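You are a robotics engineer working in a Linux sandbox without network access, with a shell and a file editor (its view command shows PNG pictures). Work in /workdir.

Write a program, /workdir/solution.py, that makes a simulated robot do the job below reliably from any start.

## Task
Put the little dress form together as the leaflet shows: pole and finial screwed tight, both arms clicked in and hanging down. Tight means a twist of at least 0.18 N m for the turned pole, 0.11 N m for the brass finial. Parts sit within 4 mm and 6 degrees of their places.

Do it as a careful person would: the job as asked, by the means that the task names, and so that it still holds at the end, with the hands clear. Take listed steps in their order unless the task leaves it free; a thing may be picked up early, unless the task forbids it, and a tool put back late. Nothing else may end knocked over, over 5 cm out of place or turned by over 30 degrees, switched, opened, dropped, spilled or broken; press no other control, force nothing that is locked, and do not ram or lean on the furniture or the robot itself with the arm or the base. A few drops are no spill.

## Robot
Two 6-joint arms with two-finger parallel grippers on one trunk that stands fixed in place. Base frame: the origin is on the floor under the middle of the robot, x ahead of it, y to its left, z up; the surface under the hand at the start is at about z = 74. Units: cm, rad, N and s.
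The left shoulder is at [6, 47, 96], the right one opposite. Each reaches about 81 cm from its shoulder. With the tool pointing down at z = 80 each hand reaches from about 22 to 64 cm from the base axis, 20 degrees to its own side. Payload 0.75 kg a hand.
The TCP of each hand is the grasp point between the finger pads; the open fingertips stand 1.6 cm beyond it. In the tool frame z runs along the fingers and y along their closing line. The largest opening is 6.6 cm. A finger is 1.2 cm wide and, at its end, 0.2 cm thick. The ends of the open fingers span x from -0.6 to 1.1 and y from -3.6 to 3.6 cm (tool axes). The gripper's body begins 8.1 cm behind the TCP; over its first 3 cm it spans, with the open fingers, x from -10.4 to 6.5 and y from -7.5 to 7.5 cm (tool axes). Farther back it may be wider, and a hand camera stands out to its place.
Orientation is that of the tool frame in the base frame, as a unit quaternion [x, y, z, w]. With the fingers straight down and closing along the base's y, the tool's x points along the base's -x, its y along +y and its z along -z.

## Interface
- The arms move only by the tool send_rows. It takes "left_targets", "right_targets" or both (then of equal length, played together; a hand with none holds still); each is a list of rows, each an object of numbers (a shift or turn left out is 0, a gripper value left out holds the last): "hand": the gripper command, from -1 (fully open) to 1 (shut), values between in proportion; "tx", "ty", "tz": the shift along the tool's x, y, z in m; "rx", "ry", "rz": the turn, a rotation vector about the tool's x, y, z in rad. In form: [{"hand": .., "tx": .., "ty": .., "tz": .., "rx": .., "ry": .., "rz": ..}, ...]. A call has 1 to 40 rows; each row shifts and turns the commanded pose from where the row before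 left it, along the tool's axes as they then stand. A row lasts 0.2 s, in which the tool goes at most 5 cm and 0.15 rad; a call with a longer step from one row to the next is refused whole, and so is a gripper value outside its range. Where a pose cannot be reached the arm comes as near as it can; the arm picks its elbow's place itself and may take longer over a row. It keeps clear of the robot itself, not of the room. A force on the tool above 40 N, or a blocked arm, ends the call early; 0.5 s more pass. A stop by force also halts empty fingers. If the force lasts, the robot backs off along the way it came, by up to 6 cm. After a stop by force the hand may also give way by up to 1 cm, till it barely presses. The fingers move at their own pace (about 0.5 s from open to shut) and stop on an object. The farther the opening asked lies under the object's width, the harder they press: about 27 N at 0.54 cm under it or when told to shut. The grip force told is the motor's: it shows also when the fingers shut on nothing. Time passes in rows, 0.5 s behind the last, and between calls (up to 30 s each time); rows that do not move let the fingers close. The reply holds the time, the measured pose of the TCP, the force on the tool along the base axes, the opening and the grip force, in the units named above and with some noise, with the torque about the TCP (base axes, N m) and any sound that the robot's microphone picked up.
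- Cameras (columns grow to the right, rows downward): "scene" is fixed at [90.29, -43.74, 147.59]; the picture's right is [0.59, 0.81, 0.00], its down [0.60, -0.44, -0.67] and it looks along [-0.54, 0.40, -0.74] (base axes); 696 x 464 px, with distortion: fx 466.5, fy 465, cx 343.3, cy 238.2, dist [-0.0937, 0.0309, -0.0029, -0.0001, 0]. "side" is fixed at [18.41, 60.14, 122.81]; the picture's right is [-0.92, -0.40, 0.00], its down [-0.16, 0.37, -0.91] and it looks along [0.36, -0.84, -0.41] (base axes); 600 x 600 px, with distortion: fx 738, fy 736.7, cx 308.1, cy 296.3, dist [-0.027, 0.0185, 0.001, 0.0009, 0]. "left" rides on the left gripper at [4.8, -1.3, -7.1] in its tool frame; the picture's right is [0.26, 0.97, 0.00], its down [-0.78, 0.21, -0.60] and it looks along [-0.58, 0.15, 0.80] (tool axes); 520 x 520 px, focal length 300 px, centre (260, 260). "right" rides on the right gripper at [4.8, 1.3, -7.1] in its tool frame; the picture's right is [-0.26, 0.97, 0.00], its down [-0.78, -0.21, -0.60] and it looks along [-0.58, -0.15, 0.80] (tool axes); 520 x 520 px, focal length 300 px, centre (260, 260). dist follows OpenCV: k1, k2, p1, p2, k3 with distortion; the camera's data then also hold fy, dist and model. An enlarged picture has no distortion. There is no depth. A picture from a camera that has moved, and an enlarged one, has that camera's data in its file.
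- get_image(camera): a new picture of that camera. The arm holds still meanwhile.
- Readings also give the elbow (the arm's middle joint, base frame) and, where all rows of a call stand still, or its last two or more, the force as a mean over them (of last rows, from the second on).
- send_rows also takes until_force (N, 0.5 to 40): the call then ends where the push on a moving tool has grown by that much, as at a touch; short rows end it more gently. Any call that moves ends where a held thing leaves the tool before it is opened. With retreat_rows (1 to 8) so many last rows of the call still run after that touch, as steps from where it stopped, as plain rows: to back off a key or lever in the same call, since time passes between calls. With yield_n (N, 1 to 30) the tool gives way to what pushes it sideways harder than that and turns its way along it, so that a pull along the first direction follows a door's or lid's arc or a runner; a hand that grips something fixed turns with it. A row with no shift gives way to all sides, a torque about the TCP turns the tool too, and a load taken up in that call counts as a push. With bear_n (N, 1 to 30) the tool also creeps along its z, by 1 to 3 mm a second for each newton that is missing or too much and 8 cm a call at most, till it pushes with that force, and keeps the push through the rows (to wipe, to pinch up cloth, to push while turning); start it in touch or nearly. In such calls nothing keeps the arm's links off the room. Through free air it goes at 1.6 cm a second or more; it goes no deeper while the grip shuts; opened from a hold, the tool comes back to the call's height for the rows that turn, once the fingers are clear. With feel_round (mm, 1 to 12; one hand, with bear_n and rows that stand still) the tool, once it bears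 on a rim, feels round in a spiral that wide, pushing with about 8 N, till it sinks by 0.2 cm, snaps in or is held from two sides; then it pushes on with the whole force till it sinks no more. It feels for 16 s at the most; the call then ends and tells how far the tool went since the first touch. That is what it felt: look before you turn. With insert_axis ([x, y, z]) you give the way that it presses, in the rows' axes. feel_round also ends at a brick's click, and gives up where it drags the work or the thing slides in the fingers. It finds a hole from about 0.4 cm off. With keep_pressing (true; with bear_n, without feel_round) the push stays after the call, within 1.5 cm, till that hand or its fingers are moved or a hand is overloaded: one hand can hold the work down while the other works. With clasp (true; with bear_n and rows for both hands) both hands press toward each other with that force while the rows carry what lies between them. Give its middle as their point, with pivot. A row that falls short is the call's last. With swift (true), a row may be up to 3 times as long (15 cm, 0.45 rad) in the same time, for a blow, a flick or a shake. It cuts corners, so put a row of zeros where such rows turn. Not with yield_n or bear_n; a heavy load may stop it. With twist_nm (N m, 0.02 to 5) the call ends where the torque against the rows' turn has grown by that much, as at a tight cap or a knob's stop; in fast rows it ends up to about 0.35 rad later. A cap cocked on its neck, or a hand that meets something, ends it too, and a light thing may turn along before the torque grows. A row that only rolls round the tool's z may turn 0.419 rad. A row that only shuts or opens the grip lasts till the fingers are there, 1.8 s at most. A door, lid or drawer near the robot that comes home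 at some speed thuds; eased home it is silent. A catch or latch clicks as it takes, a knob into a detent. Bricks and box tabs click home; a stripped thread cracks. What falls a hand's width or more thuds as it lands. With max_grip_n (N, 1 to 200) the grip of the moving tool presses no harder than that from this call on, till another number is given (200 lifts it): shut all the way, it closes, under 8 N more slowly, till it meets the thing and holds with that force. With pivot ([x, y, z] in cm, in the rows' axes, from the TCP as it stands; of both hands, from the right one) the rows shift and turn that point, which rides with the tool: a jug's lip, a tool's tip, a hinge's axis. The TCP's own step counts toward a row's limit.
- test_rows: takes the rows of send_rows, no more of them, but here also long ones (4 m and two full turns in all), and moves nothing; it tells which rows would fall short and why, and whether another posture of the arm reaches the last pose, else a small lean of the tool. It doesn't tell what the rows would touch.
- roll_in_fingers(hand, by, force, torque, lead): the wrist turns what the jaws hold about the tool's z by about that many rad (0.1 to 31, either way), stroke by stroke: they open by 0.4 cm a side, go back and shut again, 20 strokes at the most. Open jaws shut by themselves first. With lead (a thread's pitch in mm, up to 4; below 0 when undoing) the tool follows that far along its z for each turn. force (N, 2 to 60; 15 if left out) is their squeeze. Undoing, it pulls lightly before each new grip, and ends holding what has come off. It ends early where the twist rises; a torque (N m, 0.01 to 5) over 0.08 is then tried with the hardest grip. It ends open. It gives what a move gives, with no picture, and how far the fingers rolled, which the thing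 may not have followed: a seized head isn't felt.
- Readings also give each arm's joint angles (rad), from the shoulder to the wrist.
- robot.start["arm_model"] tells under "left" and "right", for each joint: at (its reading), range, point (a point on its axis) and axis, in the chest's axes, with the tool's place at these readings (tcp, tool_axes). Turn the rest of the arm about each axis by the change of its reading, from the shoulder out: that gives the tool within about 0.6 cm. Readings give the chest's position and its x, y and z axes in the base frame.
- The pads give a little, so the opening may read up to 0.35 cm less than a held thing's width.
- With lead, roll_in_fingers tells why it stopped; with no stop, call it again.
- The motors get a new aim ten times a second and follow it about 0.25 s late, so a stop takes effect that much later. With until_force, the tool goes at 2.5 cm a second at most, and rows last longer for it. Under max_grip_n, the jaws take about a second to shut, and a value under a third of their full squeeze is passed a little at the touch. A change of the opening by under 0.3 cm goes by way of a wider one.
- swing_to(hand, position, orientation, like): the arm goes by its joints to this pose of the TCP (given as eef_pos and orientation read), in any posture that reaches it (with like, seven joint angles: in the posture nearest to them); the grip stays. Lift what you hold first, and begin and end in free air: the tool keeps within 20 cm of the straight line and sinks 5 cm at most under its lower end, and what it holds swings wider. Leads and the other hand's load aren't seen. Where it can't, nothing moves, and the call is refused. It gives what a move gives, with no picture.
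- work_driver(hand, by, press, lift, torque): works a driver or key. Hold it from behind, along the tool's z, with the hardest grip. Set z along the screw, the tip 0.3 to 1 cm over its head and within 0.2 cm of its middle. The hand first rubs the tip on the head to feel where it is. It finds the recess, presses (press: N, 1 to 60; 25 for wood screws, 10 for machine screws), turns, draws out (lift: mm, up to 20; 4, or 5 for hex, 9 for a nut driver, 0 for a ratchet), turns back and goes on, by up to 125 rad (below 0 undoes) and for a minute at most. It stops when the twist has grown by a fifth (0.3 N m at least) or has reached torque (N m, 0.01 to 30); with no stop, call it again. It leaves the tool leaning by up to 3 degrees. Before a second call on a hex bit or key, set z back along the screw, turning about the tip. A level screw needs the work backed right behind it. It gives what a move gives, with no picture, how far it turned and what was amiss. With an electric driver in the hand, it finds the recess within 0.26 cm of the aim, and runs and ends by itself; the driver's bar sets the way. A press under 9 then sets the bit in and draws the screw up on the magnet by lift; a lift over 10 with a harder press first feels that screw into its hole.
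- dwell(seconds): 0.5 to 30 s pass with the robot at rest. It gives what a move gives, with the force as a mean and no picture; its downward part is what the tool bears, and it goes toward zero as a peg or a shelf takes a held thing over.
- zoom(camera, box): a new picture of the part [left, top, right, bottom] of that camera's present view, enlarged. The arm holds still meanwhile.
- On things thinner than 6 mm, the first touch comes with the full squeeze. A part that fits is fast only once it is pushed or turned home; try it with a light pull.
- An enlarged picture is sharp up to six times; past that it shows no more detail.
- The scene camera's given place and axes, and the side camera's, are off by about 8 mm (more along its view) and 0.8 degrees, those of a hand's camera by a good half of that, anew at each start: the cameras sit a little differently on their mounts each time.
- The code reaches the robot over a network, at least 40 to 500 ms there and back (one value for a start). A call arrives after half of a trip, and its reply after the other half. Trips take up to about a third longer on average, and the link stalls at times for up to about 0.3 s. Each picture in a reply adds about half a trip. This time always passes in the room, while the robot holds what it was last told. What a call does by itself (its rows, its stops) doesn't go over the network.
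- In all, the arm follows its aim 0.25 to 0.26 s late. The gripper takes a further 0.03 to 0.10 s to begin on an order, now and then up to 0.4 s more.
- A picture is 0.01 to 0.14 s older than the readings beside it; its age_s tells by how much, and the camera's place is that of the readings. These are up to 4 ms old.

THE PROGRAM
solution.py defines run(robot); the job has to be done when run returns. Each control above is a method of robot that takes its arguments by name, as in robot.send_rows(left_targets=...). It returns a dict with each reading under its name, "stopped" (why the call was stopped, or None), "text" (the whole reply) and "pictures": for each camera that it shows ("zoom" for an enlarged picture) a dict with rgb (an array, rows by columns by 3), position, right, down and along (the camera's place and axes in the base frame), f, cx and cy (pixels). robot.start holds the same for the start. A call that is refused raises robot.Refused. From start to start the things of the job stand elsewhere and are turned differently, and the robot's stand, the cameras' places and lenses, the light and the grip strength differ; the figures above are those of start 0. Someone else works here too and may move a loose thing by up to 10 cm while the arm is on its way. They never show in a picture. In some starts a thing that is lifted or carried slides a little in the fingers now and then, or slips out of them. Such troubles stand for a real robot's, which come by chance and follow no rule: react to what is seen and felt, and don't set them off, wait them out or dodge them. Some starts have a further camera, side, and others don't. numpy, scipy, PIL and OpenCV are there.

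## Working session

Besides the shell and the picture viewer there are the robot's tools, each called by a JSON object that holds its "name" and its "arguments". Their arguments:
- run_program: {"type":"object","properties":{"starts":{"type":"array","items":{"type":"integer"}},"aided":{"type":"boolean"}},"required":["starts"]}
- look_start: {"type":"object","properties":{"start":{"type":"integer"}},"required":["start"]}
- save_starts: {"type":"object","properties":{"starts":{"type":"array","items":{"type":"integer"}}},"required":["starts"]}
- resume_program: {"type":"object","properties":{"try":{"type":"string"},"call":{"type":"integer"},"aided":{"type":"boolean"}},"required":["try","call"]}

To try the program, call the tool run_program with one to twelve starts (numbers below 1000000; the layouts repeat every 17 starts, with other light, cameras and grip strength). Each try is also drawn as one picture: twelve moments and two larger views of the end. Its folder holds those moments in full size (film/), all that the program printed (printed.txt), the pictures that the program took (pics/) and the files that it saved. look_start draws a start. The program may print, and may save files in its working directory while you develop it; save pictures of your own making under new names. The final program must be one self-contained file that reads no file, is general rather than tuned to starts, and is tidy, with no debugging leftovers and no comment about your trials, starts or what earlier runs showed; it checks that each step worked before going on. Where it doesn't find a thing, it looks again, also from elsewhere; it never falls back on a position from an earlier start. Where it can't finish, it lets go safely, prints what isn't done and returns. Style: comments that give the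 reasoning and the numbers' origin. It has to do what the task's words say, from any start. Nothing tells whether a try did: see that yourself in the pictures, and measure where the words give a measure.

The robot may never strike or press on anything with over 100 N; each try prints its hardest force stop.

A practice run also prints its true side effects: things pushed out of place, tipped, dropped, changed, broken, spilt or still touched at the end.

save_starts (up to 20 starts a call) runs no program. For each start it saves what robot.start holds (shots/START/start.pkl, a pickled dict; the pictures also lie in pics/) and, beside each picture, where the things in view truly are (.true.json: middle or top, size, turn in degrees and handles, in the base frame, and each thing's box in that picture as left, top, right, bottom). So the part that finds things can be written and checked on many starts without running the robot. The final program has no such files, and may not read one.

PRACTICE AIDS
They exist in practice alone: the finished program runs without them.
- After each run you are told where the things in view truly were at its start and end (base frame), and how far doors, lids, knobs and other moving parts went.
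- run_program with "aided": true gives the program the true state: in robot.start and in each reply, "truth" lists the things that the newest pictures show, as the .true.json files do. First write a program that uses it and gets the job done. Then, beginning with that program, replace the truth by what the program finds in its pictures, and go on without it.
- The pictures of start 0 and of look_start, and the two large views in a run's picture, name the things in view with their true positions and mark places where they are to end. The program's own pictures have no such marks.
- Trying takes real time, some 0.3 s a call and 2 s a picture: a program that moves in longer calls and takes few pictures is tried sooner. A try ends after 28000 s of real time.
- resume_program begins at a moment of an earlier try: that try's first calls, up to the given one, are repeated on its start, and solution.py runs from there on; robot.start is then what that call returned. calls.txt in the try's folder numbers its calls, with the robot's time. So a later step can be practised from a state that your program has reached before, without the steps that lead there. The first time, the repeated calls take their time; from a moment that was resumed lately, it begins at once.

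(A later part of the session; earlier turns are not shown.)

{"name": "run_program", "arguments": {"starts": [148,149,150,151,152,153,154,155,156,157]}}

```text
start 148: the program ran to its end; ended at 1225 s after 728 calls; force stops 0; side effects: none; picture: runs/051_start148/film.png
truly, at the start (base frame, cm): iron foot middle [40.6, 7.5, 76.0], turned -88.0 degrees; pin dish middle [36.0, 24.2, 74.7], turned 142.0 degrees; brass collar middle [30.0, 6.1, 74.7], turned -167.0 degrees; linen torso middle [34.8, -9.3, 85.0], turned -102.0 degrees; neck cap middle [54.8, 5.5, 74.5], turned 180.0 degrees; padded arm middle [56.1, -10.5, 74.9], turned 17.0 degrees; padded arm middle [54.2, -2.0, 74.9], turned -176.0 degrees; turned pole middle [42.1, 16.8, 80.3], turned -93.0 degrees; brass finial middle [51.6, 12.2, 75.8], turned 63.0 degrees; full bobbin middle [50.5, 34.7, 74.6], turned -90.0 degrees; cotton reel middle [56.5, 34.7, 76.2], turned -90.0 degrees; full bobbin middle [50.5, 40.0, 74.6], turned -90.0 degrees; cotton reel middle [56.5, 40.0, 76.2], turned -90.0 degrees; full bobbin middle [50.5, 45.3, 74.6], turned -90.0 degrees; satin ribbon reel middle [52.0, -39.2, 77.1], turned 155.0 degrees; cotton reel middle [56.5, 45.3, 76.2], turned -90.0 degrees
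truly, at the end (base frame, cm): iron foot middle [31.6, 11.9, 76.0], turned -154.0 degrees; pin dish middle [31.6, 11.9, 76.9], turned 47.0 degrees; brass collar middle [31.5, 11.9, 83.7], turned 162.0 degrees; linen torso middle [31.5, 11.9, 95.3], turned 165.0 degrees; neck cap middle [31.6, 11.8, 104.9], turned 83.0 degrees; padded arm middle [37.3, 10.2, 93.5], turned 75.0 degrees; padded arm middle [25.8, 13.4, 93.5], turned -105.0 degrees; turned pole middle [31.6, 11.9, 82.9], turned -126.0 degrees; brass finial middle [31.6, 11.9, 107.2], turned -122.0 degrees; satin ribbon reel middle [52.0, -39.2, 77.1], turned 155.0 degrees; satin ribbon reel middle [52.0, -43.6, 77.1], turned 155.0 degrees; satin ribbon reel middle [52.0, -48.0, 77.1], turned 154.0 degrees; full bobbin middle [50.5, 40.0, 74.6], turned -90.0 degrees; full bobbin middle [50.5, 34.7, 74.6], turned -90.0 degrees; full bobbin middle [50.5, 45.3, 74.6], turned -90.0 degrees; reel rest middle [52.0, -48.0, 75.0], turned -90.0 degrees
The dress form is together.

start 149: the program ran to its end; ended at 1220 s after 719 calls; force stops 0; side effects: none; picture: runs/051_start149/film.png
truly, at the start (base frame, cm): iron foot middle [39.5, -5.8, 76.0], turned -110.0 degrees; pin dish middle [31.4, 11.1, 74.7], turned -113.0 degrees; brass collar middle [42.9, 16.0, 74.7], turned 24.0 degrees; linen torso middle [31.8, -21.9, 85.0], turned -113.0 degrees; neck cap middle [51.0, -2.9, 74.5], turned -163.0 degrees; padded arm middle [52.5, -24.0, 74.9], turned -20.0 degrees; padded arm middle [49.1, -16.1, 74.9], turned -180.0 degrees; turned pole middle [52.6, -9.5, 80.3], turned -113.0 degrees; brass finial middle [46.2, 7.8, 75.8], turned 1.0 degrees; full bobbin middle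 [50.5, 19.7, 74.6], turned -90.0 degrees; full bobbin middle [50.5, 25.0, 74.6], turned -90.0 degrees; leaflet middle [74.3, -5.6, 87.3], turned -94.0 degrees; cotton reel middle [56.5, 19.7, 76.2], turned -90.0 degrees; full bobbin middle [50.5, 30.3, 74.6], turned -90.0 degrees
truly, at the end (base frame, cm): iron foot middle [31.7, 12.5, 76.0], turned -83.0 degrees; pin dish middle [31.7, 12.6, 76.9], turned -118.0 degrees; brass collar middle [31.7, 12.6, 83.7], turned 22.0 degrees; linen torso middle [31.7, 12.6, 95.3], turned 60.0 degrees; neck cap middle [31.7, 12.6, 104.9], turned 167.0 degrees; padded arm middle [34.6, 17.8, 93.5], turned 150.0 degrees; padded arm middle [28.6, 7.6, 93.5], turned -30.0 degrees; turned pole middle [31.7, 12.5, 82.9], turned -115.0 degrees; brass finial middle [31.7, 12.6, 107.2], turned -169.0 degrees; full bobbin middle [50.5, 40.9, 74.6], turned -90.0 degrees; full bobbin middle [50.5, 35.6, 74.6], turned -90.0 degrees; full bobbin middle [50.5, 30.3, 74.6], turned -90.0 degrees; satin ribbon reel middle [52.0, -54.2, 77.1], turned 155.0 degrees; cotton reel middle [56.5, 40.9, 76.2], turned -90.0 degrees; cotton reel middle [56.5, 35.6, 76.2], turned -90.0 degrees; full bobbin middle [50.5, 25.0, 74.6], turned -90.0 degrees
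The dress form is together.

start 150: the program ran to its end; ended at 1206 s after 724 calls; force stops 0; side effects: none; picture: runs/051_start150/film.png
truly, at the start (base frame, cm): iron foot middle [40.7, 7.3, 76.0], turned 83.0 degrees; pin dish middle [48.0, 22.3, 74.7], turned 173.0 degrees; brass collar middle [28.2, -3.9, 74.7], turned 83.0 degrees; linen torso middle [30.7, -17.9, 84.9], turned -100.0 degrees; neck cap middle [28.8, 11.5, 74.5], turned 166.0 degrees; padded arm middle [47.2, -13.2, 74.9], turned 2.0 degrees; padded arm middle [46.2, -4.2, 74.9], turned 179.0 degrees; turned pole middle [56.9, 9.3, 80.3], turned -111.0 degrees; brass finial middle [59.7, -14.4, 75.8], turned -2.0 degrees; full bobbin middle [50.5, 29.7, 74.6], turned -90.0 degrees; cotton reel middle [56.5, 29.7, 76.2], turned -90.0 degrees; full bobbin middle [50.5, 35.0, 74.6], turned -90.0 degrees; cotton reel middle [56.5, 35.0, 76.2], turned -90.0 degrees; full bobbin middle [50.5, 40.3, 74.6], turned -90.0 degrees; cotton reel middle [56.5, 40.3, 76.2], turned -90.0 degrees; satin ribbon reel middle [52.0, -44.2, 77.1], turned 155.0 degrees
truly, at the end (base frame, cm): iron foot middle [37.3, 15.1, 76.0], turned 82.0 degrees; pin dish middle [37.3, 15.0, 76.9], turned 159.0 degrees; brass collar middle [37.2, 15.1, 83.7], turned 56.0 degrees; linen torso middle [37.2, 15.1, 95.3], turned 149.0 degrees; neck cap middle [37.2, 15.0, 104.9], turned -98.0 degrees; padded arm middle [42.3, 12.0, 93.5], turned 59.0 degrees; padded arm middle [32.1, 18.1, 93.5], turned -121.0 degrees; turned pole middle [37.3, 15.1, 82.9], turned -153.0 degrees; brass finial middle [37.2, 15.1, 107.2], turned -23.0 degrees; satin ribbon reel middle [52.0, -44.2, 77.1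], turned 155.0 degrees; satin ribbon reel middle [52.0, -48.6, 77.1], turned 155.0 degrees; full bobbin middle [50.5, 40.3, 74.6], turned -90.0 degrees; full bobbin middle [50.5, 35.0, 74.6], turned -90.0 degrees; full bobbin middle [50.5, 45.6, 74.6], turned -90.0 degrees; full bobbin middle [50.5, 29.7, 74.6], turned -90.0 degrees; satin ribbon reel middle [52.0, -53.0, 77.1], turned 154.0 degrees
The dress form is together.

start 151: the program ran to its end; ended at 1144 s after 694 calls; force stops 0; side effects: none; picture: runs/051_start151/film.png
truly, at the start (base frame, cm): iron foot middle [46.6, -10.4, 76.0], turned -82.0 degrees; pin dish middle [57.6, 5.9, 74.7], turned 5.0 degrees; brass collar middle [43.5, 11.4, 74.7], turned -159.0 degrees; linen torso middle [38.1, -29.6, 84.9], turned -96.0 degrees; neck cap middle [32.2, 1.5, 74.5], turned 80.0 degrees; padded arm middle [55.6, -29.1, 74.9], turned 20.0 degrees; padded arm middle [50.6, -20.9, 74.9], turned 179.0 degrees; turned pole middle [55.8, -13.9, 80.3], turned -92.0 degrees; brass finial middle [33.9, -13.7, 75.8], turned 130.0 degrees; satin ribbon reel middle [57.0, -59.2, 77.1], turned 155.0 degrees; full bobbin middle [55.5, 14.7, 74.6], turned -90.0 degrees; full bobbin middle [55.5, 20.0, 74.6], turned -90.0 degrees; satin ribbon reel middle [57.0, -63.6, 77.1], turned 155.0 degrees
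truly, at the end (base frame, cm): iron foot middle [36.2, 17.2, 76.0], turned -26.0 degrees; pin dish middle [36.3, 17.2, 76.9], turned 155.0 degrees; brass collar middle [36.2, 17.2, 83.7], turned -129.0 degrees; linen torso middle [36.2, 17.2, 95.3], turned 149.0 degrees; neck cap middle [36.2, 17.2, 104.9], turned -40.0 degrees; padded arm middle [41.3, 14.1, 93.5], turned 59.0 degrees; padded arm middle [31.1, 20.2, 93.5], turned -121.0 degrees; turned pole middle [36.2, 17.2, 82.9], turned -74.0 degrees; brass finial middle [36.2, 17.2, 107.2], turned 2.0 degrees; full bobbin middle [55.5, 35.9, 74.6], turned -90.0 degrees; full bobbin middle [55.5, 30.6, 74.6], turned -90.0 degrees; full bobbin middle [55.5, 25.3, 74.6], turned -90.0 degrees; cotton reel middle [61.5, 35.9, 76.2], turned -90.0 degrees; cotton reel middle [61.5, 30.6, 76.2], turned -90.0 degrees
The dress form is together.

start 152: the program ran to its end; ended at 1163 s after 712 calls; force stops 0; side effects: none; picture: runs/051_start152/film.png
truly, at the start (base frame, cm): iron foot middle [43.5, -3.0, 76.0], turned -90.0 degrees; pin dish middle [57.5, 7.7, 74.7], turned -81.0 degrees; brass collar middle [45.3, 18.5, 74.7], turned 18.0 degrees; linen torso middle [34.5, -17.3, 85.0], turned -60.0 degrees; neck cap middle [46.5, 6.1, 74.5], turned 102.0 degrees; padded arm middle [56.4, -17.9, 74.9], turned 4.0 degrees; padded arm middle [49.1, -11.1, 74.9], turned -180.0 degrees; turned pole middle [57.3, -3.1, 80.3], turned -73.0 degrees; brass finial middle [38.1, 18.1, 75.8], turned 120.0 degrees; full bobbin middle [50.5, 24.7, 74.6], turned -90.0 degrees; full bobbin middle [50.5, 30.0, 74.6], turned -90.0 degrees; cotton reel middle [56.5, 24.7, 76.2], turned -90.0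 degrees; cotton reel middle [56.5, 30.0, 76.2], turned -90.0 degrees; full bobbin middle [50.5, 35.3, 74.6], turned -90.0 degrees; cotton reel middle [56.5, 35.3, 76.2], turned -90.0 degrees; full bobbin middle [50.5, 40.6, 74.6], turned -90.0 degrees
truly, at the end (base frame, cm): iron foot middle [30.9, 10.6, 76.0], turned -111.0 degrees; pin dish middle [30.9, 10.6, 76.9], turned -88.0 degrees; brass collar middle [30.8, 10.6, 83.7], turned 16.0 degrees; linen torso middle [30.9, 10.6, 95.3], turned 164.0 degrees; neck cap middle [30.8, 10.6, 104.9], turned -50.0 degrees; padded arm middle [36.6, 8.9, 93.5], turned 74.0 degrees; padded arm middle [25.2, 12.2, 93.5], turned -106.0 degrees; turned pole middle [30.9, 10.6, 82.9], turned -62.0 degrees; brass finial middle [30.9, 10.6, 107.2], turned 9.0 degrees; satin ribbon reel middle [52.0, -49.2, 77.1], turned 155.0 degrees; full bobbin middle [50.5, 35.3, 74.6], turned -90.0 degrees; full bobbin middle [50.5, 30.0, 74.6], turned -90.0 degrees; satin ribbon reel middle [52.0, -53.6, 77.1], turned 155.0 degrees; cotton reel middle [56.5, 35.3, 76.2], turned -90.0 degrees; full bobbin middle [50.5, 24.7, 74.6], turned -90.0 degrees; cotton reel middle [56.5, 30.0, 76.2], turned -90.0 degrees
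The dress form is together.

start 153: the program ran to its end; ended at 1271 s after 777 calls; force stops 0; side effects: none; picture: runs/051_start153/film.png
truly, at the start (base frame, cm): iron foot middle [42.3, -12.1, 76.0], turned -92.0 degrees; pin dish middle [54.9, 4.4, 74.7], turned 68.0 degrees; brass collar middle [56.3, -4.2, 74.7], turned 36.0 degrees; linen torso middle [33.9, -28.5, 84.9], turned 128.0 degrees; neck cap middle [31.9, -2.2, 74.5], turned -25.0 degrees; padded arm middle [51.2, -27.0, 74.9], turned -5.0 degrees; padded arm middle [49.1, -21.1, 74.9], turned -180.0 degrees; turned pole middle [47.8, -0.9, 80.3], turned -90.0 degrees; brass finial middle [30.3, -9.9, 75.8], turned -157.0 degrees; full bobbin middle [50.5, 14.7, 74.6], turned -90.0 degrees; cotton reel middle [56.5, 14.7, 76.2], turned -90.0 degrees; full bobbin middle [50.5, 20.0, 74.6], turned -90.0 degrees; cotton reel middle [56.5, 20.0, 76.2], turned -90.0 degrees; cotton reel middle [56.5, 25.3, 76.2], turned -90.0 degrees; full bobbin middle [50.5, 30.6, 74.6], turned -90.0 degrees; cotton reel middle [56.5, 30.6, 76.2], turned -90.0 degrees
truly, at the end (base frame, cm): iron foot middle [36.1, 13.3, 76.0], turned 7.0 degrees; pin dish middle [36.2, 13.2, 76.9], turned 46.0 degrees; brass collar middle [36.1, 13.3, 83.7], turned 37.0 degrees; linen torso middle [36.1, 13.3, 95.3], turned 43.0 degrees; neck cap middle [36.2, 13.3, 104.9], turned -148.0 degrees; padded arm middle [40.4, 17.4, 93.5], turned 133.0 degrees; padded arm middle [31.7, 9.3, 93.5], turned -47.0 degrees; turned pole middle [36.1, 13.3, 82.9], turned -111.0 degrees; brass finial middle [36.1, 13.3, 107.2], turned 94.0 degrees; full bobbin middle [50.5, 35.9, 74.6], turned -90.0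 degrees; full bobbin middle [50.5, 30.6, 74.6], turned -90.0 degrees; cotton reel middle [56.5, 35.9, 76.2], turned -90.0 degrees; full bobbin middle [50.5, 25.3, 74.6], turned -90.0 degrees; cotton reel middle [56.5, 30.6, 76.2], turned -90.0 degrees; full bobbin middle [50.5, 20.0, 74.6], turned -90.0 degrees; satin ribbon reel middle [52.0, -59.2, 77.1], turned 155.0 degrees
Step 8, the first padded arm: the padded arm is not seen at the shoulder.
The dress form is together.

start 154: the program ran to its end; ended at 1191 s after 695 calls; force stops 0; side effects: none; picture: runs/051_start154/film.png
truly, at the start (base frame, cm): iron foot middle [40.9, 10.0, 76.0], turned -91.0 degrees; pin dish middle [41.6, -3.6, 74.7], turned -158.0 degrees; brass collar middle [60.4, -17.9, 74.7], turned -62.0 degrees; linen torso middle [32.4, -19.4, 85.0], turned -102.0 degrees; neck cap middle [54.2, -1.0, 74.5], turned -90.0 degrees; padded arm middle [48.5, -24.2, 74.9], turned -17.0 degrees; padded arm middle [46.9, -13.2, 74.9], turned -175.0 degrees; turned pole middle [50.8, 6.1, 80.3], turned -72.0 degrees; brass finial middle [37.5, -28.6, 75.8], turned 99.0 degrees; full bobbin middle [50.5, 19.7, 74.6], turned -90.0 degrees; full bobbin middle [50.5, 25.0, 74.6], turned -90.0 degrees; cotton reel middle [56.5, 19.7, 76.2], turned -90.0 degrees; full bobbin middle [50.5, 30.3, 74.6], turned -90.0 degrees; cotton reel middle [56.5, 25.0, 76.2], turned -90.0 degrees
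truly, at the end (base frame, cm): iron foot middle [34.3, 13.7, 76.0], turned -127.0 degrees; pin dish middle [34.2, 13.7, 76.9], turned 180.0 degrees; brass collar middle [34.2, 13.8, 83.7], turned -97.0 degrees; linen torso middle [34.3, 13.8, 95.3], turned 44.0 degrees; neck cap middle [34.2, 13.7, 104.9], turned -179.0 degrees; padded arm middle [38.5, 17.9, 93.5], turned 134.0 degrees; padded arm middle [29.9, 9.7, 93.5], turned -46.0 degrees; turned pole middle [34.3, 13.7, 82.9], turned -151.0 degrees; brass finial middle [34.3, 13.7, 107.2], turned -104.0 degrees; full bobbin middle [50.5, 35.6, 74.6], turned -90.0 degrees; full bobbin middle [50.5, 30.3, 74.6], turned -90.0 degrees; satin ribbon reel middle [52.0, -54.2, 77.1], turned 155.0 degrees; cotton reel middle [56.5, 35.6, 76.2], turned -90.0 degrees; full bobbin middle [50.5, 25.0, 74.6], turned -90.0 degrees; cotton reel middle [56.5, 30.3, 76.2], turned -90.0 degrees; satin ribbon reel middle [52.0, -58.6, 77.1], turned 155.0 degrees
The dress form is together.

start 155: the program ran to its end; ended at 1246 s after 683 calls; force stops 0; side effects: none; picture: runs/051_start155/film.png
truly, at the start (base frame, cm): iron foot middle [34.0, -2.0, 76.0], turned 65.0 degrees; pin dish middle [46.7, 11.2, 74.7], turned -13.0 degrees; brass collar middle [27.4, 9.1, 74.7], turned 69.0 degrees; linen torso middle [31.1, -16.1, 84.9], turned 27.0 degrees; neck cap middle [48.2, 1.7, 74.5], turned 152.0 degrees; padded arm middle [47.2, -23.3, 74.9], turned 12.0 degrees; padded arm middle [49.9, -15.6, 74.9], turned -178.0 degrees; turned pole middle [46.6, -9.7, 80.3], turned -72.0 degrees; brass finial middle [53.5, -8.4, 75.8], turned 99.0 degrees; full bobbin middle [50.5, 19.7,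 74.6], turned -90.0 degrees; full bobbin middle [50.5, 25.0, 74.6], turned -90.0 degrees; cotton reel middle [56.5, 19.7, 76.2], turned -90.0 degrees; cotton reel middle [56.5, 25.0, 76.2], turned -90.0 degrees; full bobbin middle [50.5, 30.3, 74.6], turned -90.0 degrees; cotton reel middle [56.5, 30.3, 76.2], turned -90.0 degrees; full bobbin middle [50.5, 35.6, 74.6], turned -90.0 degrees
truly, at the end (base frame, cm): iron foot middle [35.7, 15.5, 76.0], turned 52.0 degrees; pin dish middle [35.7, 15.4, 76.9], turned -39.0 degrees; brass collar middle [35.7, 15.4, 83.7], turned 39.0 degrees; linen torso middle [35.7, 15.5, 95.3], turned -135.0 degrees; neck cap middle [35.7, 15.4, 104.9], turned 31.0 degrees; padded arm middle [40.0, 19.6, 93.5], turned 135.0 degrees; padded arm middle [31.6, 11.2, 93.5], turned -45.0 degrees; turned pole middle [35.7, 15.5, 82.9], turned 130.0 degrees; brass finial middle [35.7, 15.5, 107.2], turned -66.0 degrees; full bobbin middle [50.5, 40.9, 74.6], turned -90.0 degrees; full bobbin middle [50.5, 35.6, 74.6], turned -90.0 degrees; full bobbin middle [50.5, 30.3, 74.6], turned -90.0 degrees; satin ribbon reel middle [52.0, -54.2, 77.1], turned 155.0 degrees; cotton reel middle [56.5, 40.9, 76.2], turned -90.0 degrees; cotton reel middle [56.5, 35.6, 76.2], turned -90.0 degrees; full bobbin middle [50.5, 25.0, 74.6], turned -90.0 degrees
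Step 2, the pin dish: the pin dish is not where it was.
Step 2, the pin dish: the pin dish has turned.
The dress form is together.

start 156: the program ran to its end; ended at 1268 s after 817 calls; force stops 0; side effects: none; picture: runs/051_start156/film.png
truly, at the start (base frame, cm): iron foot middle [38.4, 17.1, 76.0], turned 107.0 degrees; pin dish middle [31.9, -0.9, 74.7], turned 126.0 degrees; brass collar middle [39.4, -3.9, 74.7], turned 83.0 degrees; linen torso middle [29.4, -18.7, 85.0], turned -91.0 degrees; neck cap middle [52.0, 1.5, 74.5], turned 96.0 degrees; padded arm middle [44.6, -19.6, 74.9], turned -2.0 degrees; padded arm middle [49.3, -12.1, 74.9], turned -174.0 degrees; turned pole middle [58.4, -0.7, 80.3], turned -78.0 degrees; brass finial middle [61.7, -19.9, 75.8], turned 77.0 degrees; full bobbin middle [50.5, 24.7, 74.6], turned -90.0 degrees; full bobbin middle [50.5, 30.0, 74.6], turned -90.0 degrees; cotton reel middle [56.5, 24.7, 76.2], turned -90.0 degrees; cotton reel middle [56.5, 30.0, 76.2], turned -90.0 degrees; full bobbin middle [50.5, 35.3, 74.6], turned -90.0 degrees; cotton reel middle [56.5, 35.3, 76.2], turned -90.0 degrees; full bobbin middle [50.5, 40.6, 74.6], turned -90.0 degrees
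truly, at the end (base frame, cm): iron foot middle [35.5, 14.3, 76.0], turned -34.0 degrees; pin dish middle [35.5, 14.3, 76.9], turned 12.0 degrees; brass collar middle [35.5, 14.3, 83.7], turned 98.0 degrees; linen torso middle [35.5, 14.3, 95.3], turned 45.0 degrees; neck cap middle [35.5, 14.2, 104.9], turned -114.0 degrees; padded arm middle [39.7, 18.5, 93.5], turned 135.0 degrees; padded arm middle [31.3, 10.2, 93.5], turned -45.0 degrees; turned pole middle [35.5, 14.3, 82.9], turned 167.0 degrees; brass finial middle [35.5, 14.3, 107.2], turned -148.0 degrees; full bobbin middle [50.5, 40.6, 74.6], turned -90.0 degrees; full bobbin middle [50.5, 35.3, 74.6], turned -90.0 degrees; satin ribbon reel middle [52.0, -49.2, 77.1], turned 155.0 degrees; full bobbin middle [50.5, 45.9, 74.6], turned -90.0 degrees; full bobbin middle [50.5, 30.0, 74.6], turned -90.0 degrees; cotton reel middle [56.5, 40.6, 76.2], turned -90.0 degrees; cotton reel middle [56.5, 35.3, 76.2], turned -90.0 degrees
Step 1, the iron foot: the left arm was stopped: stopped in row 10 (left hand): the held thing left the tool; the commanded pose is now the measured one.
Step 3, the pole, screwed tight: the fingers are 2.0 cm apart on the turned pole.
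Step 7, the finial, screwed tight: the brass finial is not where it was.
The dress form is together.

start 157: the program ran to its end; ended at 1136 s after 678 calls; force stops 0; side effects: none; picture: runs/051_start157/film.png
truly, at the start (base frame, cm): iron foot middle [43.5, -11.5, 76.0], turned -89.0 degrees; pin dish middle [30.9, 3.8, 74.7], turned -108.0 degrees; brass collar middle [38.6, 4.1, 74.7], turned 24.0 degrees; linen torso middle [31.4, -18.9, 84.9], turned 3.0 degrees; neck cap middle [44.9, 0.5, 74.5], turned 108.0 degrees; padded arm middle [52.8, -30.1, 74.9], turned -1.0 degrees; padded arm middle [51.2, -21.5, 74.9], turned 175.0 degrees; turned pole middle [56.2, -1.3, 80.3], turned -91.0 degrees; brass finial middle [55.8, -12.0, 75.8], turned -31.0 degrees; full bobbin middle [50.5, 14.7, 74.6], turned -90.0 degrees; full bobbin middle [50.5, 20.0, 74.6], turned -90.0 degrees; cotton reel middle [56.5, 14.7, 76.2], turned -90.0 degrees; cotton reel middle [56.5, 20.0, 76.2], turned -90.0 degrees; full bobbin middle [50.5, 25.3, 74.6], turned -90.0 degrees; cotton reel middle [56.5, 25.3, 76.2], turned -90.0 degrees; cotton reel middle [56.5, 30.6, 76.2], turned -90.0 degrees
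truly, at the end (base frame, cm): iron foot middle [36.8, 17.2, 76.0], turned -179.0 degrees; pin dish middle [36.8, 17.1, 76.9], turned -140.0 degrees; linen torso middle [36.9, 17.1, 95.3], turned -150.0 degrees; neck cap middle [36.8, 17.1, 104.9], turned -110.0 degrees; padded arm middle [42.1, 20.0, 93.5], turned 120.0 degrees; padded arm middle [31.7, 14.1, 93.5], turned -60.0 degrees; turned pole middle [36.8, 17.2, 82.9], turned 93.0 degrees; brass finial middle [36.9, 17.2, 107.2], turned 162.0 degrees; full bobbin middle [50.5, 30.6, 74.6], turned -90.0 degrees; cotton reel middle [56.5, 35.9, 76.2], turned -90.0 degrees; full bobbin middle [50.5, 25.3, 74.6], turned -90.0 degrees; cotton reel middle [56.5, 30.6, 76.2], turned -90.0 degrees; cotton reel middle [56.5, 25.3, 76.2], turned -90.0 degrees; full bobbin middle [50.5, 20.0, 74.6], turned -90.0 degrees; satin ribbon reel middle [52.0, -59.2, 77.1], turned 155.0 degrees
The dress form is together.
```

View /workdir/runs/051_start156/film.png

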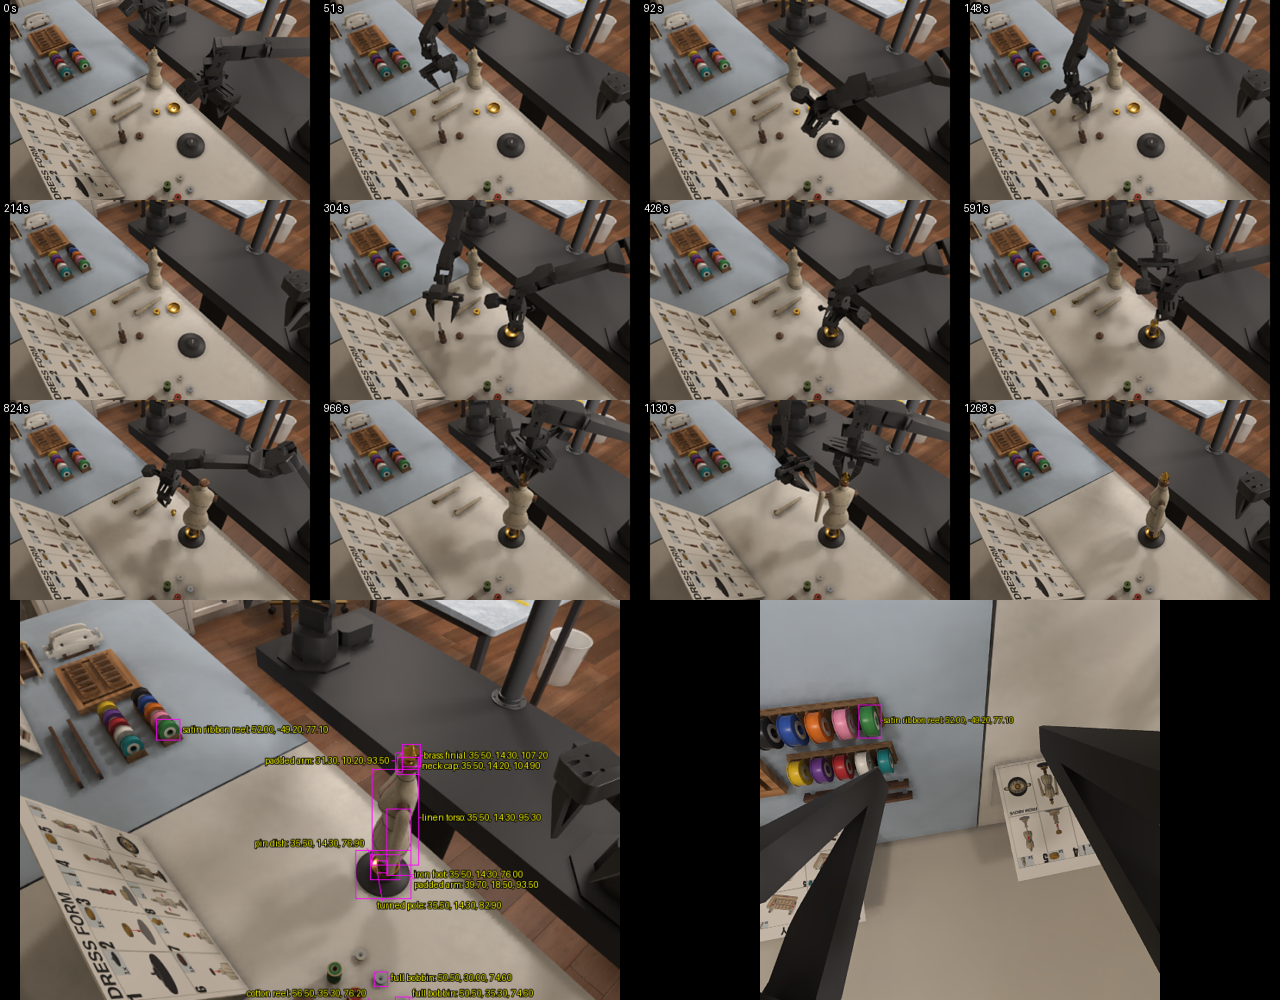

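View /workdir/runs/051_start157/film.png

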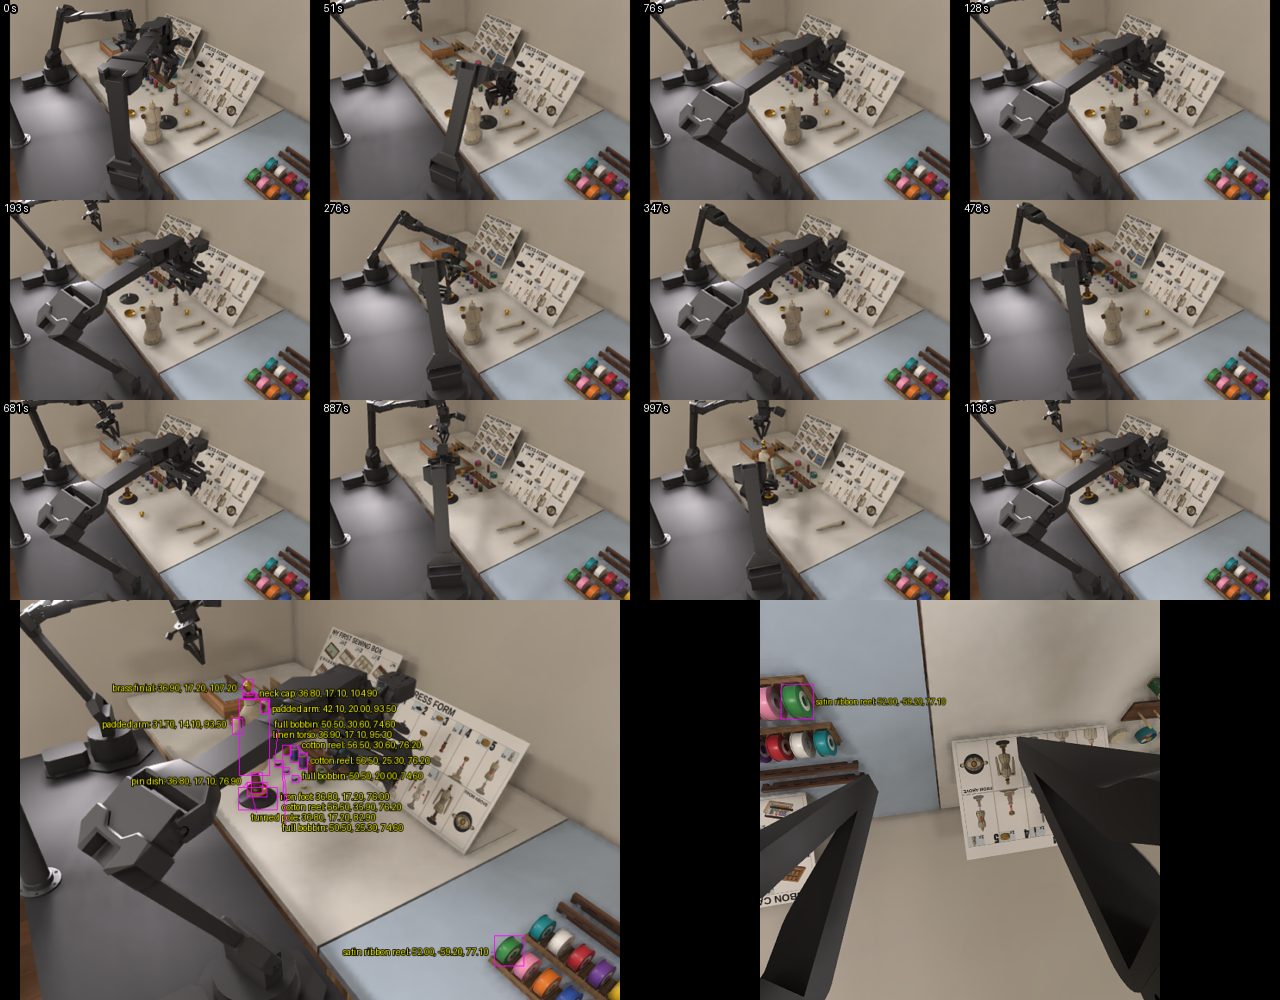

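```bash
cd /workdir; cp solution.py /tmp/solution_v11.py; for r in 156 153 157; do echo == $r; cat runs/051_start$r/printed.txt; ls runs/051_start$r; done; head -c 1500 runs/051_start156/calls.txt
```

```text
== 156
Step 1, the iron foot: the left arm was stopped: stopped in row 10 (left hand): the held thing left the tool; the commanded pose is now the measured one.
Step 3, the pole, screwed tight: the fingers are 2.0 cm apart on the turned pole.
Step 7, the finial, screwed tight: the brass finial is not where it was.
The dress form is together.
calls.txt
film
film.png
pics
printed.txt
solution.py
== 153
Step 8, the first padded arm: the padded arm is not seen at the shoulder.
The dress form is together.
calls.txt
film
film.png
pics
printed.txt
solution.py
== 157
The dress form is together.
calls.txt
film
film.png
pics
printed.txt
solution.py
1 2.2 s send_rows
2 6.0 s send_rows
3 10.0 s send_rows
4 10.0 s zoom
5 10.5 s zoom
6 13.7 s send_rows
7 13.7 s get_image
8 18.1 s send_rows
9 18.1 s get_image
10 24.2 s send_rows
11 27.2 s send_rows
12 27.3 s get_image
13 31.6 s send_rows
14 31.7 s get_image
15 43.8 s send_rows
16 43.9 s get_image
17 51.1 s send_rows
18 51.1 s get_image
19 56.7 s send_rows
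20 56.9 s get_image
21 63.9 s send_rows
22 63.9 s get_image
23 68.7 s send_rows
24 68.8 s get_image
25 73.7 s send_rows
26 79.9 s send_rows
27 80.0 s get_image
28 86.8 s send_rows
29 86.9 s get_image
30 92.0 s send_rows
31 92.1 s get_image
32 98.1 s send_rows
33 98.1 s get_image
34 103.5 s send_rows
35 103.5 s get_image
36 124.4 s send_rows
37 129.6 s send_rows
38 129.7 s get_image
39 132.9 s send_rows
40 133.0 s get_image
41 134.4 s zoom
42 134.7 s zoom
43 134.9 s zoom
44 135.1 s zoom
45 141.0 s send_rows
46 141.1 s zoom
47 143.3 s send_rows
48 144.2 s send_rows
49 146.4 s send_rows
50 146.5 s zoom
51 147.5 s send_rows
52 148.5 s send_rows
53 149.4 s send_rows
54 150.4 s send_rows
55 151.4 s send_rows
56 152.4 s send_rows
57 153.3 s send_rows
58 155.6 s send_rows
59 157.2 s send_rows
60 157.2 s get_image
61 161.0 s send_rows
62 161.1 s zoom
63 162.2 s send_rows
64 163.2 s send_rows
65 164.1 s send_rows
66 165.1 s send_rows
67 166.1 s send_rows
68 167.0 s send_rows
69 168.0 s send_rows
70 168.8 s send_rows
71 169.7 s send_rows
72 171.9 s send_rows
73 172.0 s zoom
74 172.8 s zoom
75 173.0 s zoom
76 178.9 s send_rows
77 178.9
```

```bash
cd /workdir; cat /tmp/pp.py; grep -n "is not seen at the shoulder" -B40 -A25 src/89_hanging.py | sed -n 1,140p
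```

```text
import sys,glob,os
from PIL import Image,ImageDraw
r=glob.glob('/workdir/runs/'+sys.argv[1]+'*')[0]; a,b=int(sys.argv[2]),int(sys.argv[3])
ps=[p for p in sorted(glob.glob(r+'/pics/*.png')) if a<=int(os.path.basename(p).split('_')[0])<=b]
W=260;n=5
S=Image.new('RGB',(W*n,W*((len(ps)+n-1)//n)))
for i,p in enumerate(ps):
    im=Image.open(p).convert('RGB');im.thumbnail((W,W));ImageDraw.Draw(im).text((2,2),os.path.basename(p),fill=(255,255,0));S.paste(im,(i%n*W,i//n*W))
S.save(sys.argv[4] if len(sys.argv)>4 else '/tmp/s.png');print(len(ps))
42-
43-    def press(self, holder, hand, mate):
44-        """Lean on the peg, harder step by step till it snaps, and let off again. The holder leans
45-        against it with 0.77 of that: the ratio of the two heights above the foot."""
46-        axis, mouth = -self.torso.pose[:3, :3] @ mate.out, carry(self.torso.pose, mate.mouth)
47-        bases = {h: h.command for h in (holder, hand)}
48-
49-        def lean(*forces):
50-            targets = {}
51-            for h, share, point in ((hand, 1, mouth), (holder, -0.77, holder.pose[:3, 3])):
52-                commands = [bases[h] + h.lean(share * force * axis, point) for force in forces]
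53-                targets[h.side + "_targets"], h.command = h.rows(commands) + [{}], commands[-1]
54-            reply = self.robot.send_rows(**targets)
55-            for h in bases:
56-                h.read(reply)
57-                if reply["stopped"]:
58-                    h.command, h.way = h.joints, np.zeros(6)
59-            return not reply["stopped"]
60-
61-        force = 0
62-        while force < 8 and not self.clicked():  # it takes about 3 N
63-            force += 1
64-            if not lean(force):
65-                return
66-        if force:
67-            lean(*range(force - 1, -1, -1))
68-
69-    def clicked(self):
70-        return self.robot.sounds[-1:] in (["snap"], ["click"])
71-
72-    def plug(self, holder, hand, mate):
73-        """Feed the peg in. A miss is hardly felt, since the form gives way, but it is seen."""
74-        arm = hand.held
75-        for _ in range(6):
76-            hand.glide(self.offer(hand, mate, PEG + 1.5))
77-            hand.way_out = hand.pose
78-            for outs in ((1.9,), (1.7, 1.5, 1.3)):
79-                for out in outs:
80-                    hand.feed(self.offer(hand, mate, out))
81-                if not self.look_at_peg(holder, hand, mate):
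82:                    raise Trouble("the padded arm is not seen at the shoulder")
83-            axis = -self.torso.pose[:3, :3] @ mate.out
84-            for out in (1.15, 0.95, 0.75, 0.5):
85-                hand.feed(self.offer(hand, mate, out), axis, 0.3)
86-            self.belief.loosen(self.torso.slot, [0.1, 0.1, 0.02, 0.005, 0.005, 0.03])
87-            if self.look_at_peg(holder, hand, mate) and self.standing_out(arm, mate)[0] < PEG - 0.25:
88-                for out in (0.25, 0):
89-                    hand.feed(self.offer(hand, mate, out), axis, 0.3)
90-                self.press(holder, hand, mate)
91-                if self.clicked():
92-                    return
93-        raise Trouble("the padded arm does not click in")
94-
95-    def hang(self, arm, mate):
96-        """Plug a padded arm in. One that hangs askew or stands out is gripped and pressed anew."""
97-        holder, hand, lying = self.worker, self.helper, arm.parent is None
98-        if lying:
99-            self.hung_by[arm] = self.arrange(arm, lambda: self.fetch_arm(arm))
100-        move = self.hung_by[arm]
101-        self.straddle(holder, self.finial)
102-        self.present(holder, mate, move.goal)
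103-        if lying:
104-            self.take(arm, move)
105-            # As the arm now lies in the fingers, the torso may have to turn once more.
106-            move.grasp.local = inverse(arm.local)
107-            goals = [(0.6 * (angle_between(seat[:3, 0], move.goal[:3, 0]) > 5 * DEG), seat)
108-                     for seat in self.shoulders()]
109-            onward = self.deliveries(hand, goals, OFF_SHOULDER, True, self.stack())[0]
110-            self.hung_by[arm] = onward._replace(grasp=move.grasp)
111-            self.present(holder, mate, onward.goal)
112-            self.go(hand, onward.leaving)
113-        else:
114-            self.close_on(hand, arm, move.grasp, move.leaving[:2])
115-            self.attach(hand, arm, move.grasp)
116-        self.belief.loosen(self.torso.slot, [0.1, 0.1, 0.05, 0.007, 0.007, 0.02])
117-        self.belief.loosen(arm.slot, [0.2, 0.04, 0.2, 0.07, 0.06, 0.02])
118-        if not self.look_at_peg(holder, hand, mate):
119:            raise Trouble("the padded arm is not seen at the shoulder")
120-        self.robot.sounds.clear()
121-        if lying:
122-            self.plug(holder, hand, mate)
123-        else:
124-            hand.glide(self.offer(hand, mate, 0))
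125-            self.press(holder, hand, mate)
126-        self.let_go(hand, self.torso, self.torso.pose @ mate.seat, [0.15, 0.03, 0.03, 0.05, 0.01, 0.01], 1.4)
127-        self.confirm(hand, arm, mate)
128-        self.release(holder, self.finial)
```

View /workdir/runs/051_start153/film.png

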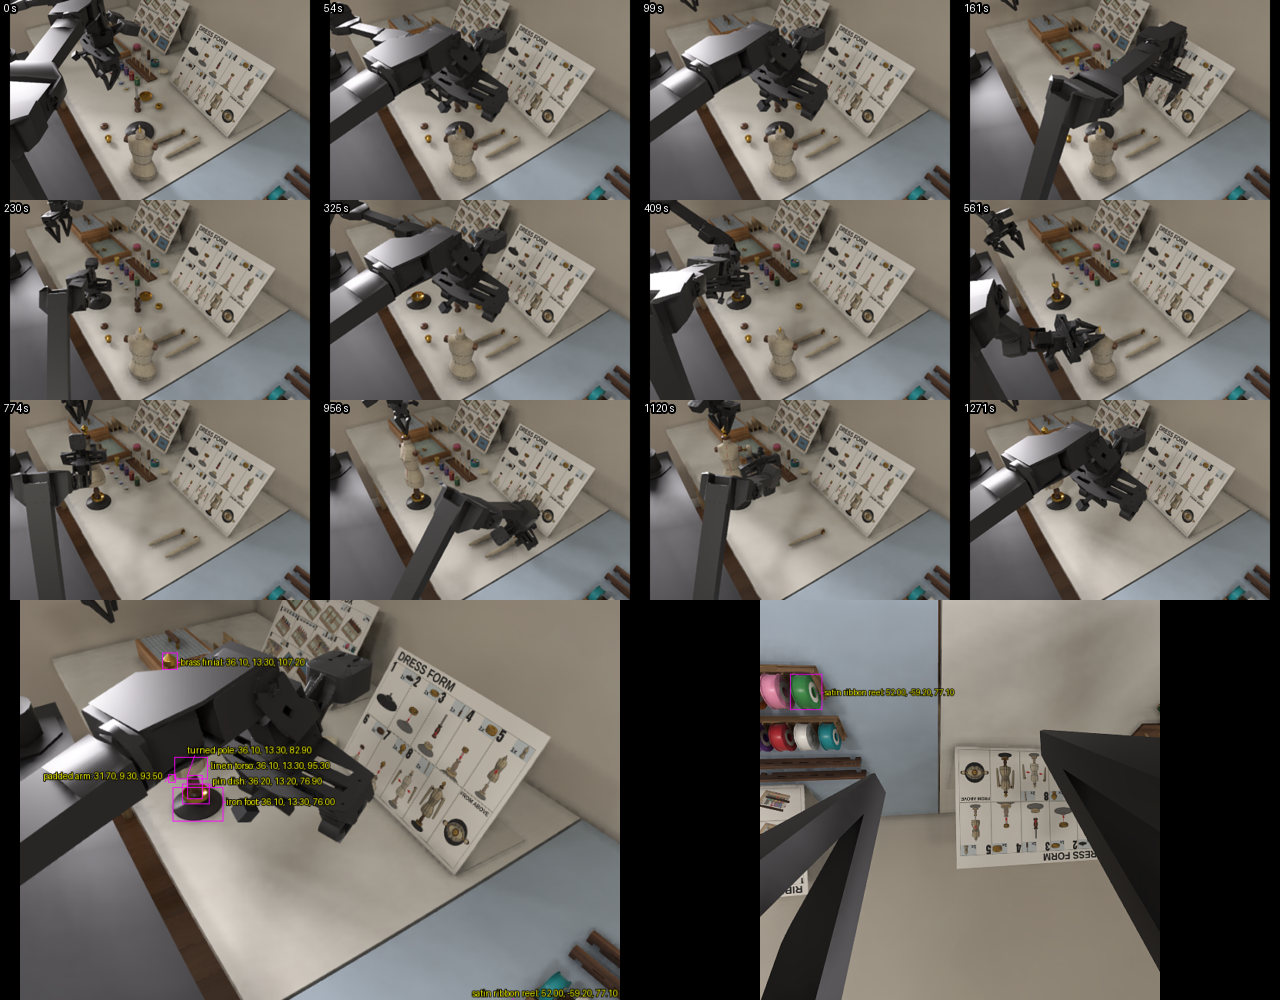

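```bash
cd /workdir; awk '$2>880 && $2<1130' runs/051_start153/calls.txt | awk '{printf "%s:%s:%s ", $1,$2,substr($4,1,4)}'; echo; ls runs/051_start153/pics | tail -70 | tr '\n' ' '
```

```text
525:882.9:send 526:883.9:send 527:884.7:send 528:885.5:send 529:886.4:send 530:887.2:send 531:888.0:send 532:888.8:send 533:889.6:send 534:890.6:send 535:892.8:send 536:893.8:send 537:896.0:send 538:902.2:send 539:903.5:swin 540:908.1:send 541:908.2:zoom 542:908.5:zoom 543:908.8:zoom 544:914.8:send 545:918.0:send 546:918.1:zoom 547:919.9:send 548:922.1:send 549:923.0:send 550:925.0:send 551:925.1:zoom 552:926.6:send 553:928.2:send 554:928.3:zoom 555:929.5:send 556:931.1:send 557:931.2:zoom 558:933.0:send 559:934.7:send 560:936.1:send 561:936.9:send 562:937.0:zoom 563:943.9:send 564:945.3:swin 565:949.9:send 566:950.0:zoom 567:952.3:send 568:953.3:send 569:955.3:send 570:955.4:zoom 571:956.5:send 572:957.6:send 573:958.5:send 574:959.6:send 575:960.5:send 576:961.5:send 577:962.5:send 578:964.7:send 579:964.8:zoom 580:973.8:send 581:982.0:send 582:982.1:zoom 583:982.4:zoom 584:983.4:zoom 585:983.8:zoom 586:985.7:dwel 587:986.6:send 588:991.9:send 589:994.8:send 590:996.2:send 591:1004.4:send 592:1004.4:zoom 593:1005.5:send 594:1006.5:send 595:1007.5:send 596:1008.5:send 597:1009.5:send 598:1010.5:send 599:1011.5:send 600:1012.3:send 601:1013.6:send 602:1015.8:send 603:1016.0:zoom 604:1017.7:dwel 605:1018.5:send 606:1019.5:send 607:1021.7:send 608:1030.3:send 609:1031.5:send 610:1037.0:send 611:1037.1:zoom 612:1037.3:zoom 613:1040.8:send 614:1040.8:get_ 615:1041.1:zoom 616:1041.3:zoom 617:1046.0:send 618:1046.0:zoom 619:1048.4:send 620:1049.4:send 621:1051.5:send 622:1051.5:zoom 623:1053.3:send 624:1055.0:send 625:1056.4:send 626:1057.4:send 627:1057.5:zoom 628:1063.4:send 629:1063.5:zoom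 630:1067.5:send 631:1068.5:send 632:1070.7:send 633:1070.8:zoom 634:1071.9:send 635:1072.9:send 636:1073.9:send 637:1074.9:send 638:1075.8:send 639:1077.9:send 640:1077.9:zoom 641:1087.3:send 642:1093.9:send 643:1094.0:zoom 644:1094.3:zoom 645:1096.1:send 646:1097.1:send 647:1097.2:zoom 648:1097.4:zoom 649:1098.6:send 650:1099.6:send 651:1100.6:send 652:1100.7:zoom 653:1101.0:zoom 654:1102.1:send 655:1103.1:send 656:1104.2:send 657:1105.1:send 658:1105.2:zoom 659:1105.5:zoom 660:1107.6:send 661:1108.6:send 662:1108.7:zoom 663:1108.9:zoom 664:1110.1:send 665:1111.1:send 666:1112.1:send 667:1112.2:zoom 668:1112.5:zoom 669:1113.7:send 670:1114.7:send 671:1115.7:send 672:1116.7:send 673:1116.8:zoom 674:1117.1:zoom 675:1119.1:send 676:1120.1:send 677:1120.2:zoom 678:1120.5:zoom 679:1121.7:send 680:1122.7:send 681:1123.7:send 682:1123.8:zoom 683:1124.1:zoom 684:1125.2:send 685:1126.5:send 686:1127.5:send 687:1128.5:send 688:1128.6:zoom 689:1128.9:zoom 
721_zoom.json 721_zoom.png 726_zoom.json 726_zoom.png 727_zoom.json 727_zoom.png 731_zoom.json 731_zoom.png 732_zoom.json 732_zoom.png 736_zoom.json 736_zoom.png 737_zoom.json 737_zoom.png 742_zoom.json 742_zoom.png 743_zoom.json 743_zoom.png 746_zoom.json 746_zoom.png 747_zoom.json 747_zoom.png 751_zoom.json 751_zoom.png 752_zoom.json 752_zoom.png 757_zoom.json 757_zoom.png 758_zoom.json 758_zoom.png 765_zoom.json 765_zoom.png 768_zoom.json 768_zoom.png 769_zoom.json 769_zoom.png 771_zoom.json 771_zoom.png 776_zoom.json 776_zoom.png 781_zoom.json 781_zoom.png 785_zoom.json 785_zoom.png 789_zoom.json 789_zoom.png 797_zoom.json 797_zoom.png 800_zoom.json 800_zoom.png 801_zoom.json 801_zoom.png 804_zoom.json 804_zoom.png 805_zoom.json 805_zoom.png 809_zoom.json 809_zoom.png 810_zoom.json 810_zoom.png 815_zoom.json 815_zoom.png 816_zoom.json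 816_zoom.png 821_zoom.json 821_zoom.png 827_zoom.json 827_zoom.png 830_zoom.json 830_zoom.png 
```

```bash
cd /workdir; python3 /tmp/pp.py 051_start153 590 700; grep -n "def look_at_peg" -A26 src/89_hanging.py
```

```text
31
31:    def look_at_peg(self, holder, hand, mate):
32-        """From above and from behind; True if the arm shows in both views."""
33-        arm = hand.held
34-        points = carry(self.torso.pose, mate.mouth) + 4.5 * np.vstack([np.eye(3), -np.eye(3)])
35-        for sd in ([0.15, 0.03, 0.15, 0.04, 0.04, 0.02], [0.6, 0.05, 0.6, 0.15, 0.15, 0.1]):
36-            self.belief.loosen(arm.slot, sd)
37-            seen = [self.sight.look(h.camera, arm, self.torso, points=points) for h in (holder, hand)]
38-            if any(pair[0] for pair in seen) and any(pair[1] for pair in seen) and \
39-                    not any(pair[0] is False for pair in seen):
40-                return True
41-        return False
42-
43-    def press(self, holder, hand, mate):
44-        """Lean on the peg, harder step by step till it snaps, and let off again. The holder leans
45-        against it with 0.77 of that: the ratio of the two heights above the foot."""
46-        axis, mouth = -self.torso.pose[:3, :3] @ mate.out, carry(self.torso.pose, mate.mouth)
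47-        bases = {h: h.command for h in (holder, hand)}
48-
49-        def lean(*forces):
50-            targets = {}
51-            for h, share, point in ((hand, 1, mouth), (holder, -0.77, holder.pose[:3, 3])):
52-                commands = [bases[h] + h.lean(share * force * axis, point) for force in forces]
53-                targets[h.side + "_targets"], h.command = h.rows(commands) + [{}], commands[-1]
54-            reply = self.robot.send_rows(**targets)
55-            for h in bases:
56-                h.read(reply)
57-                if reply["stopped"]:
```

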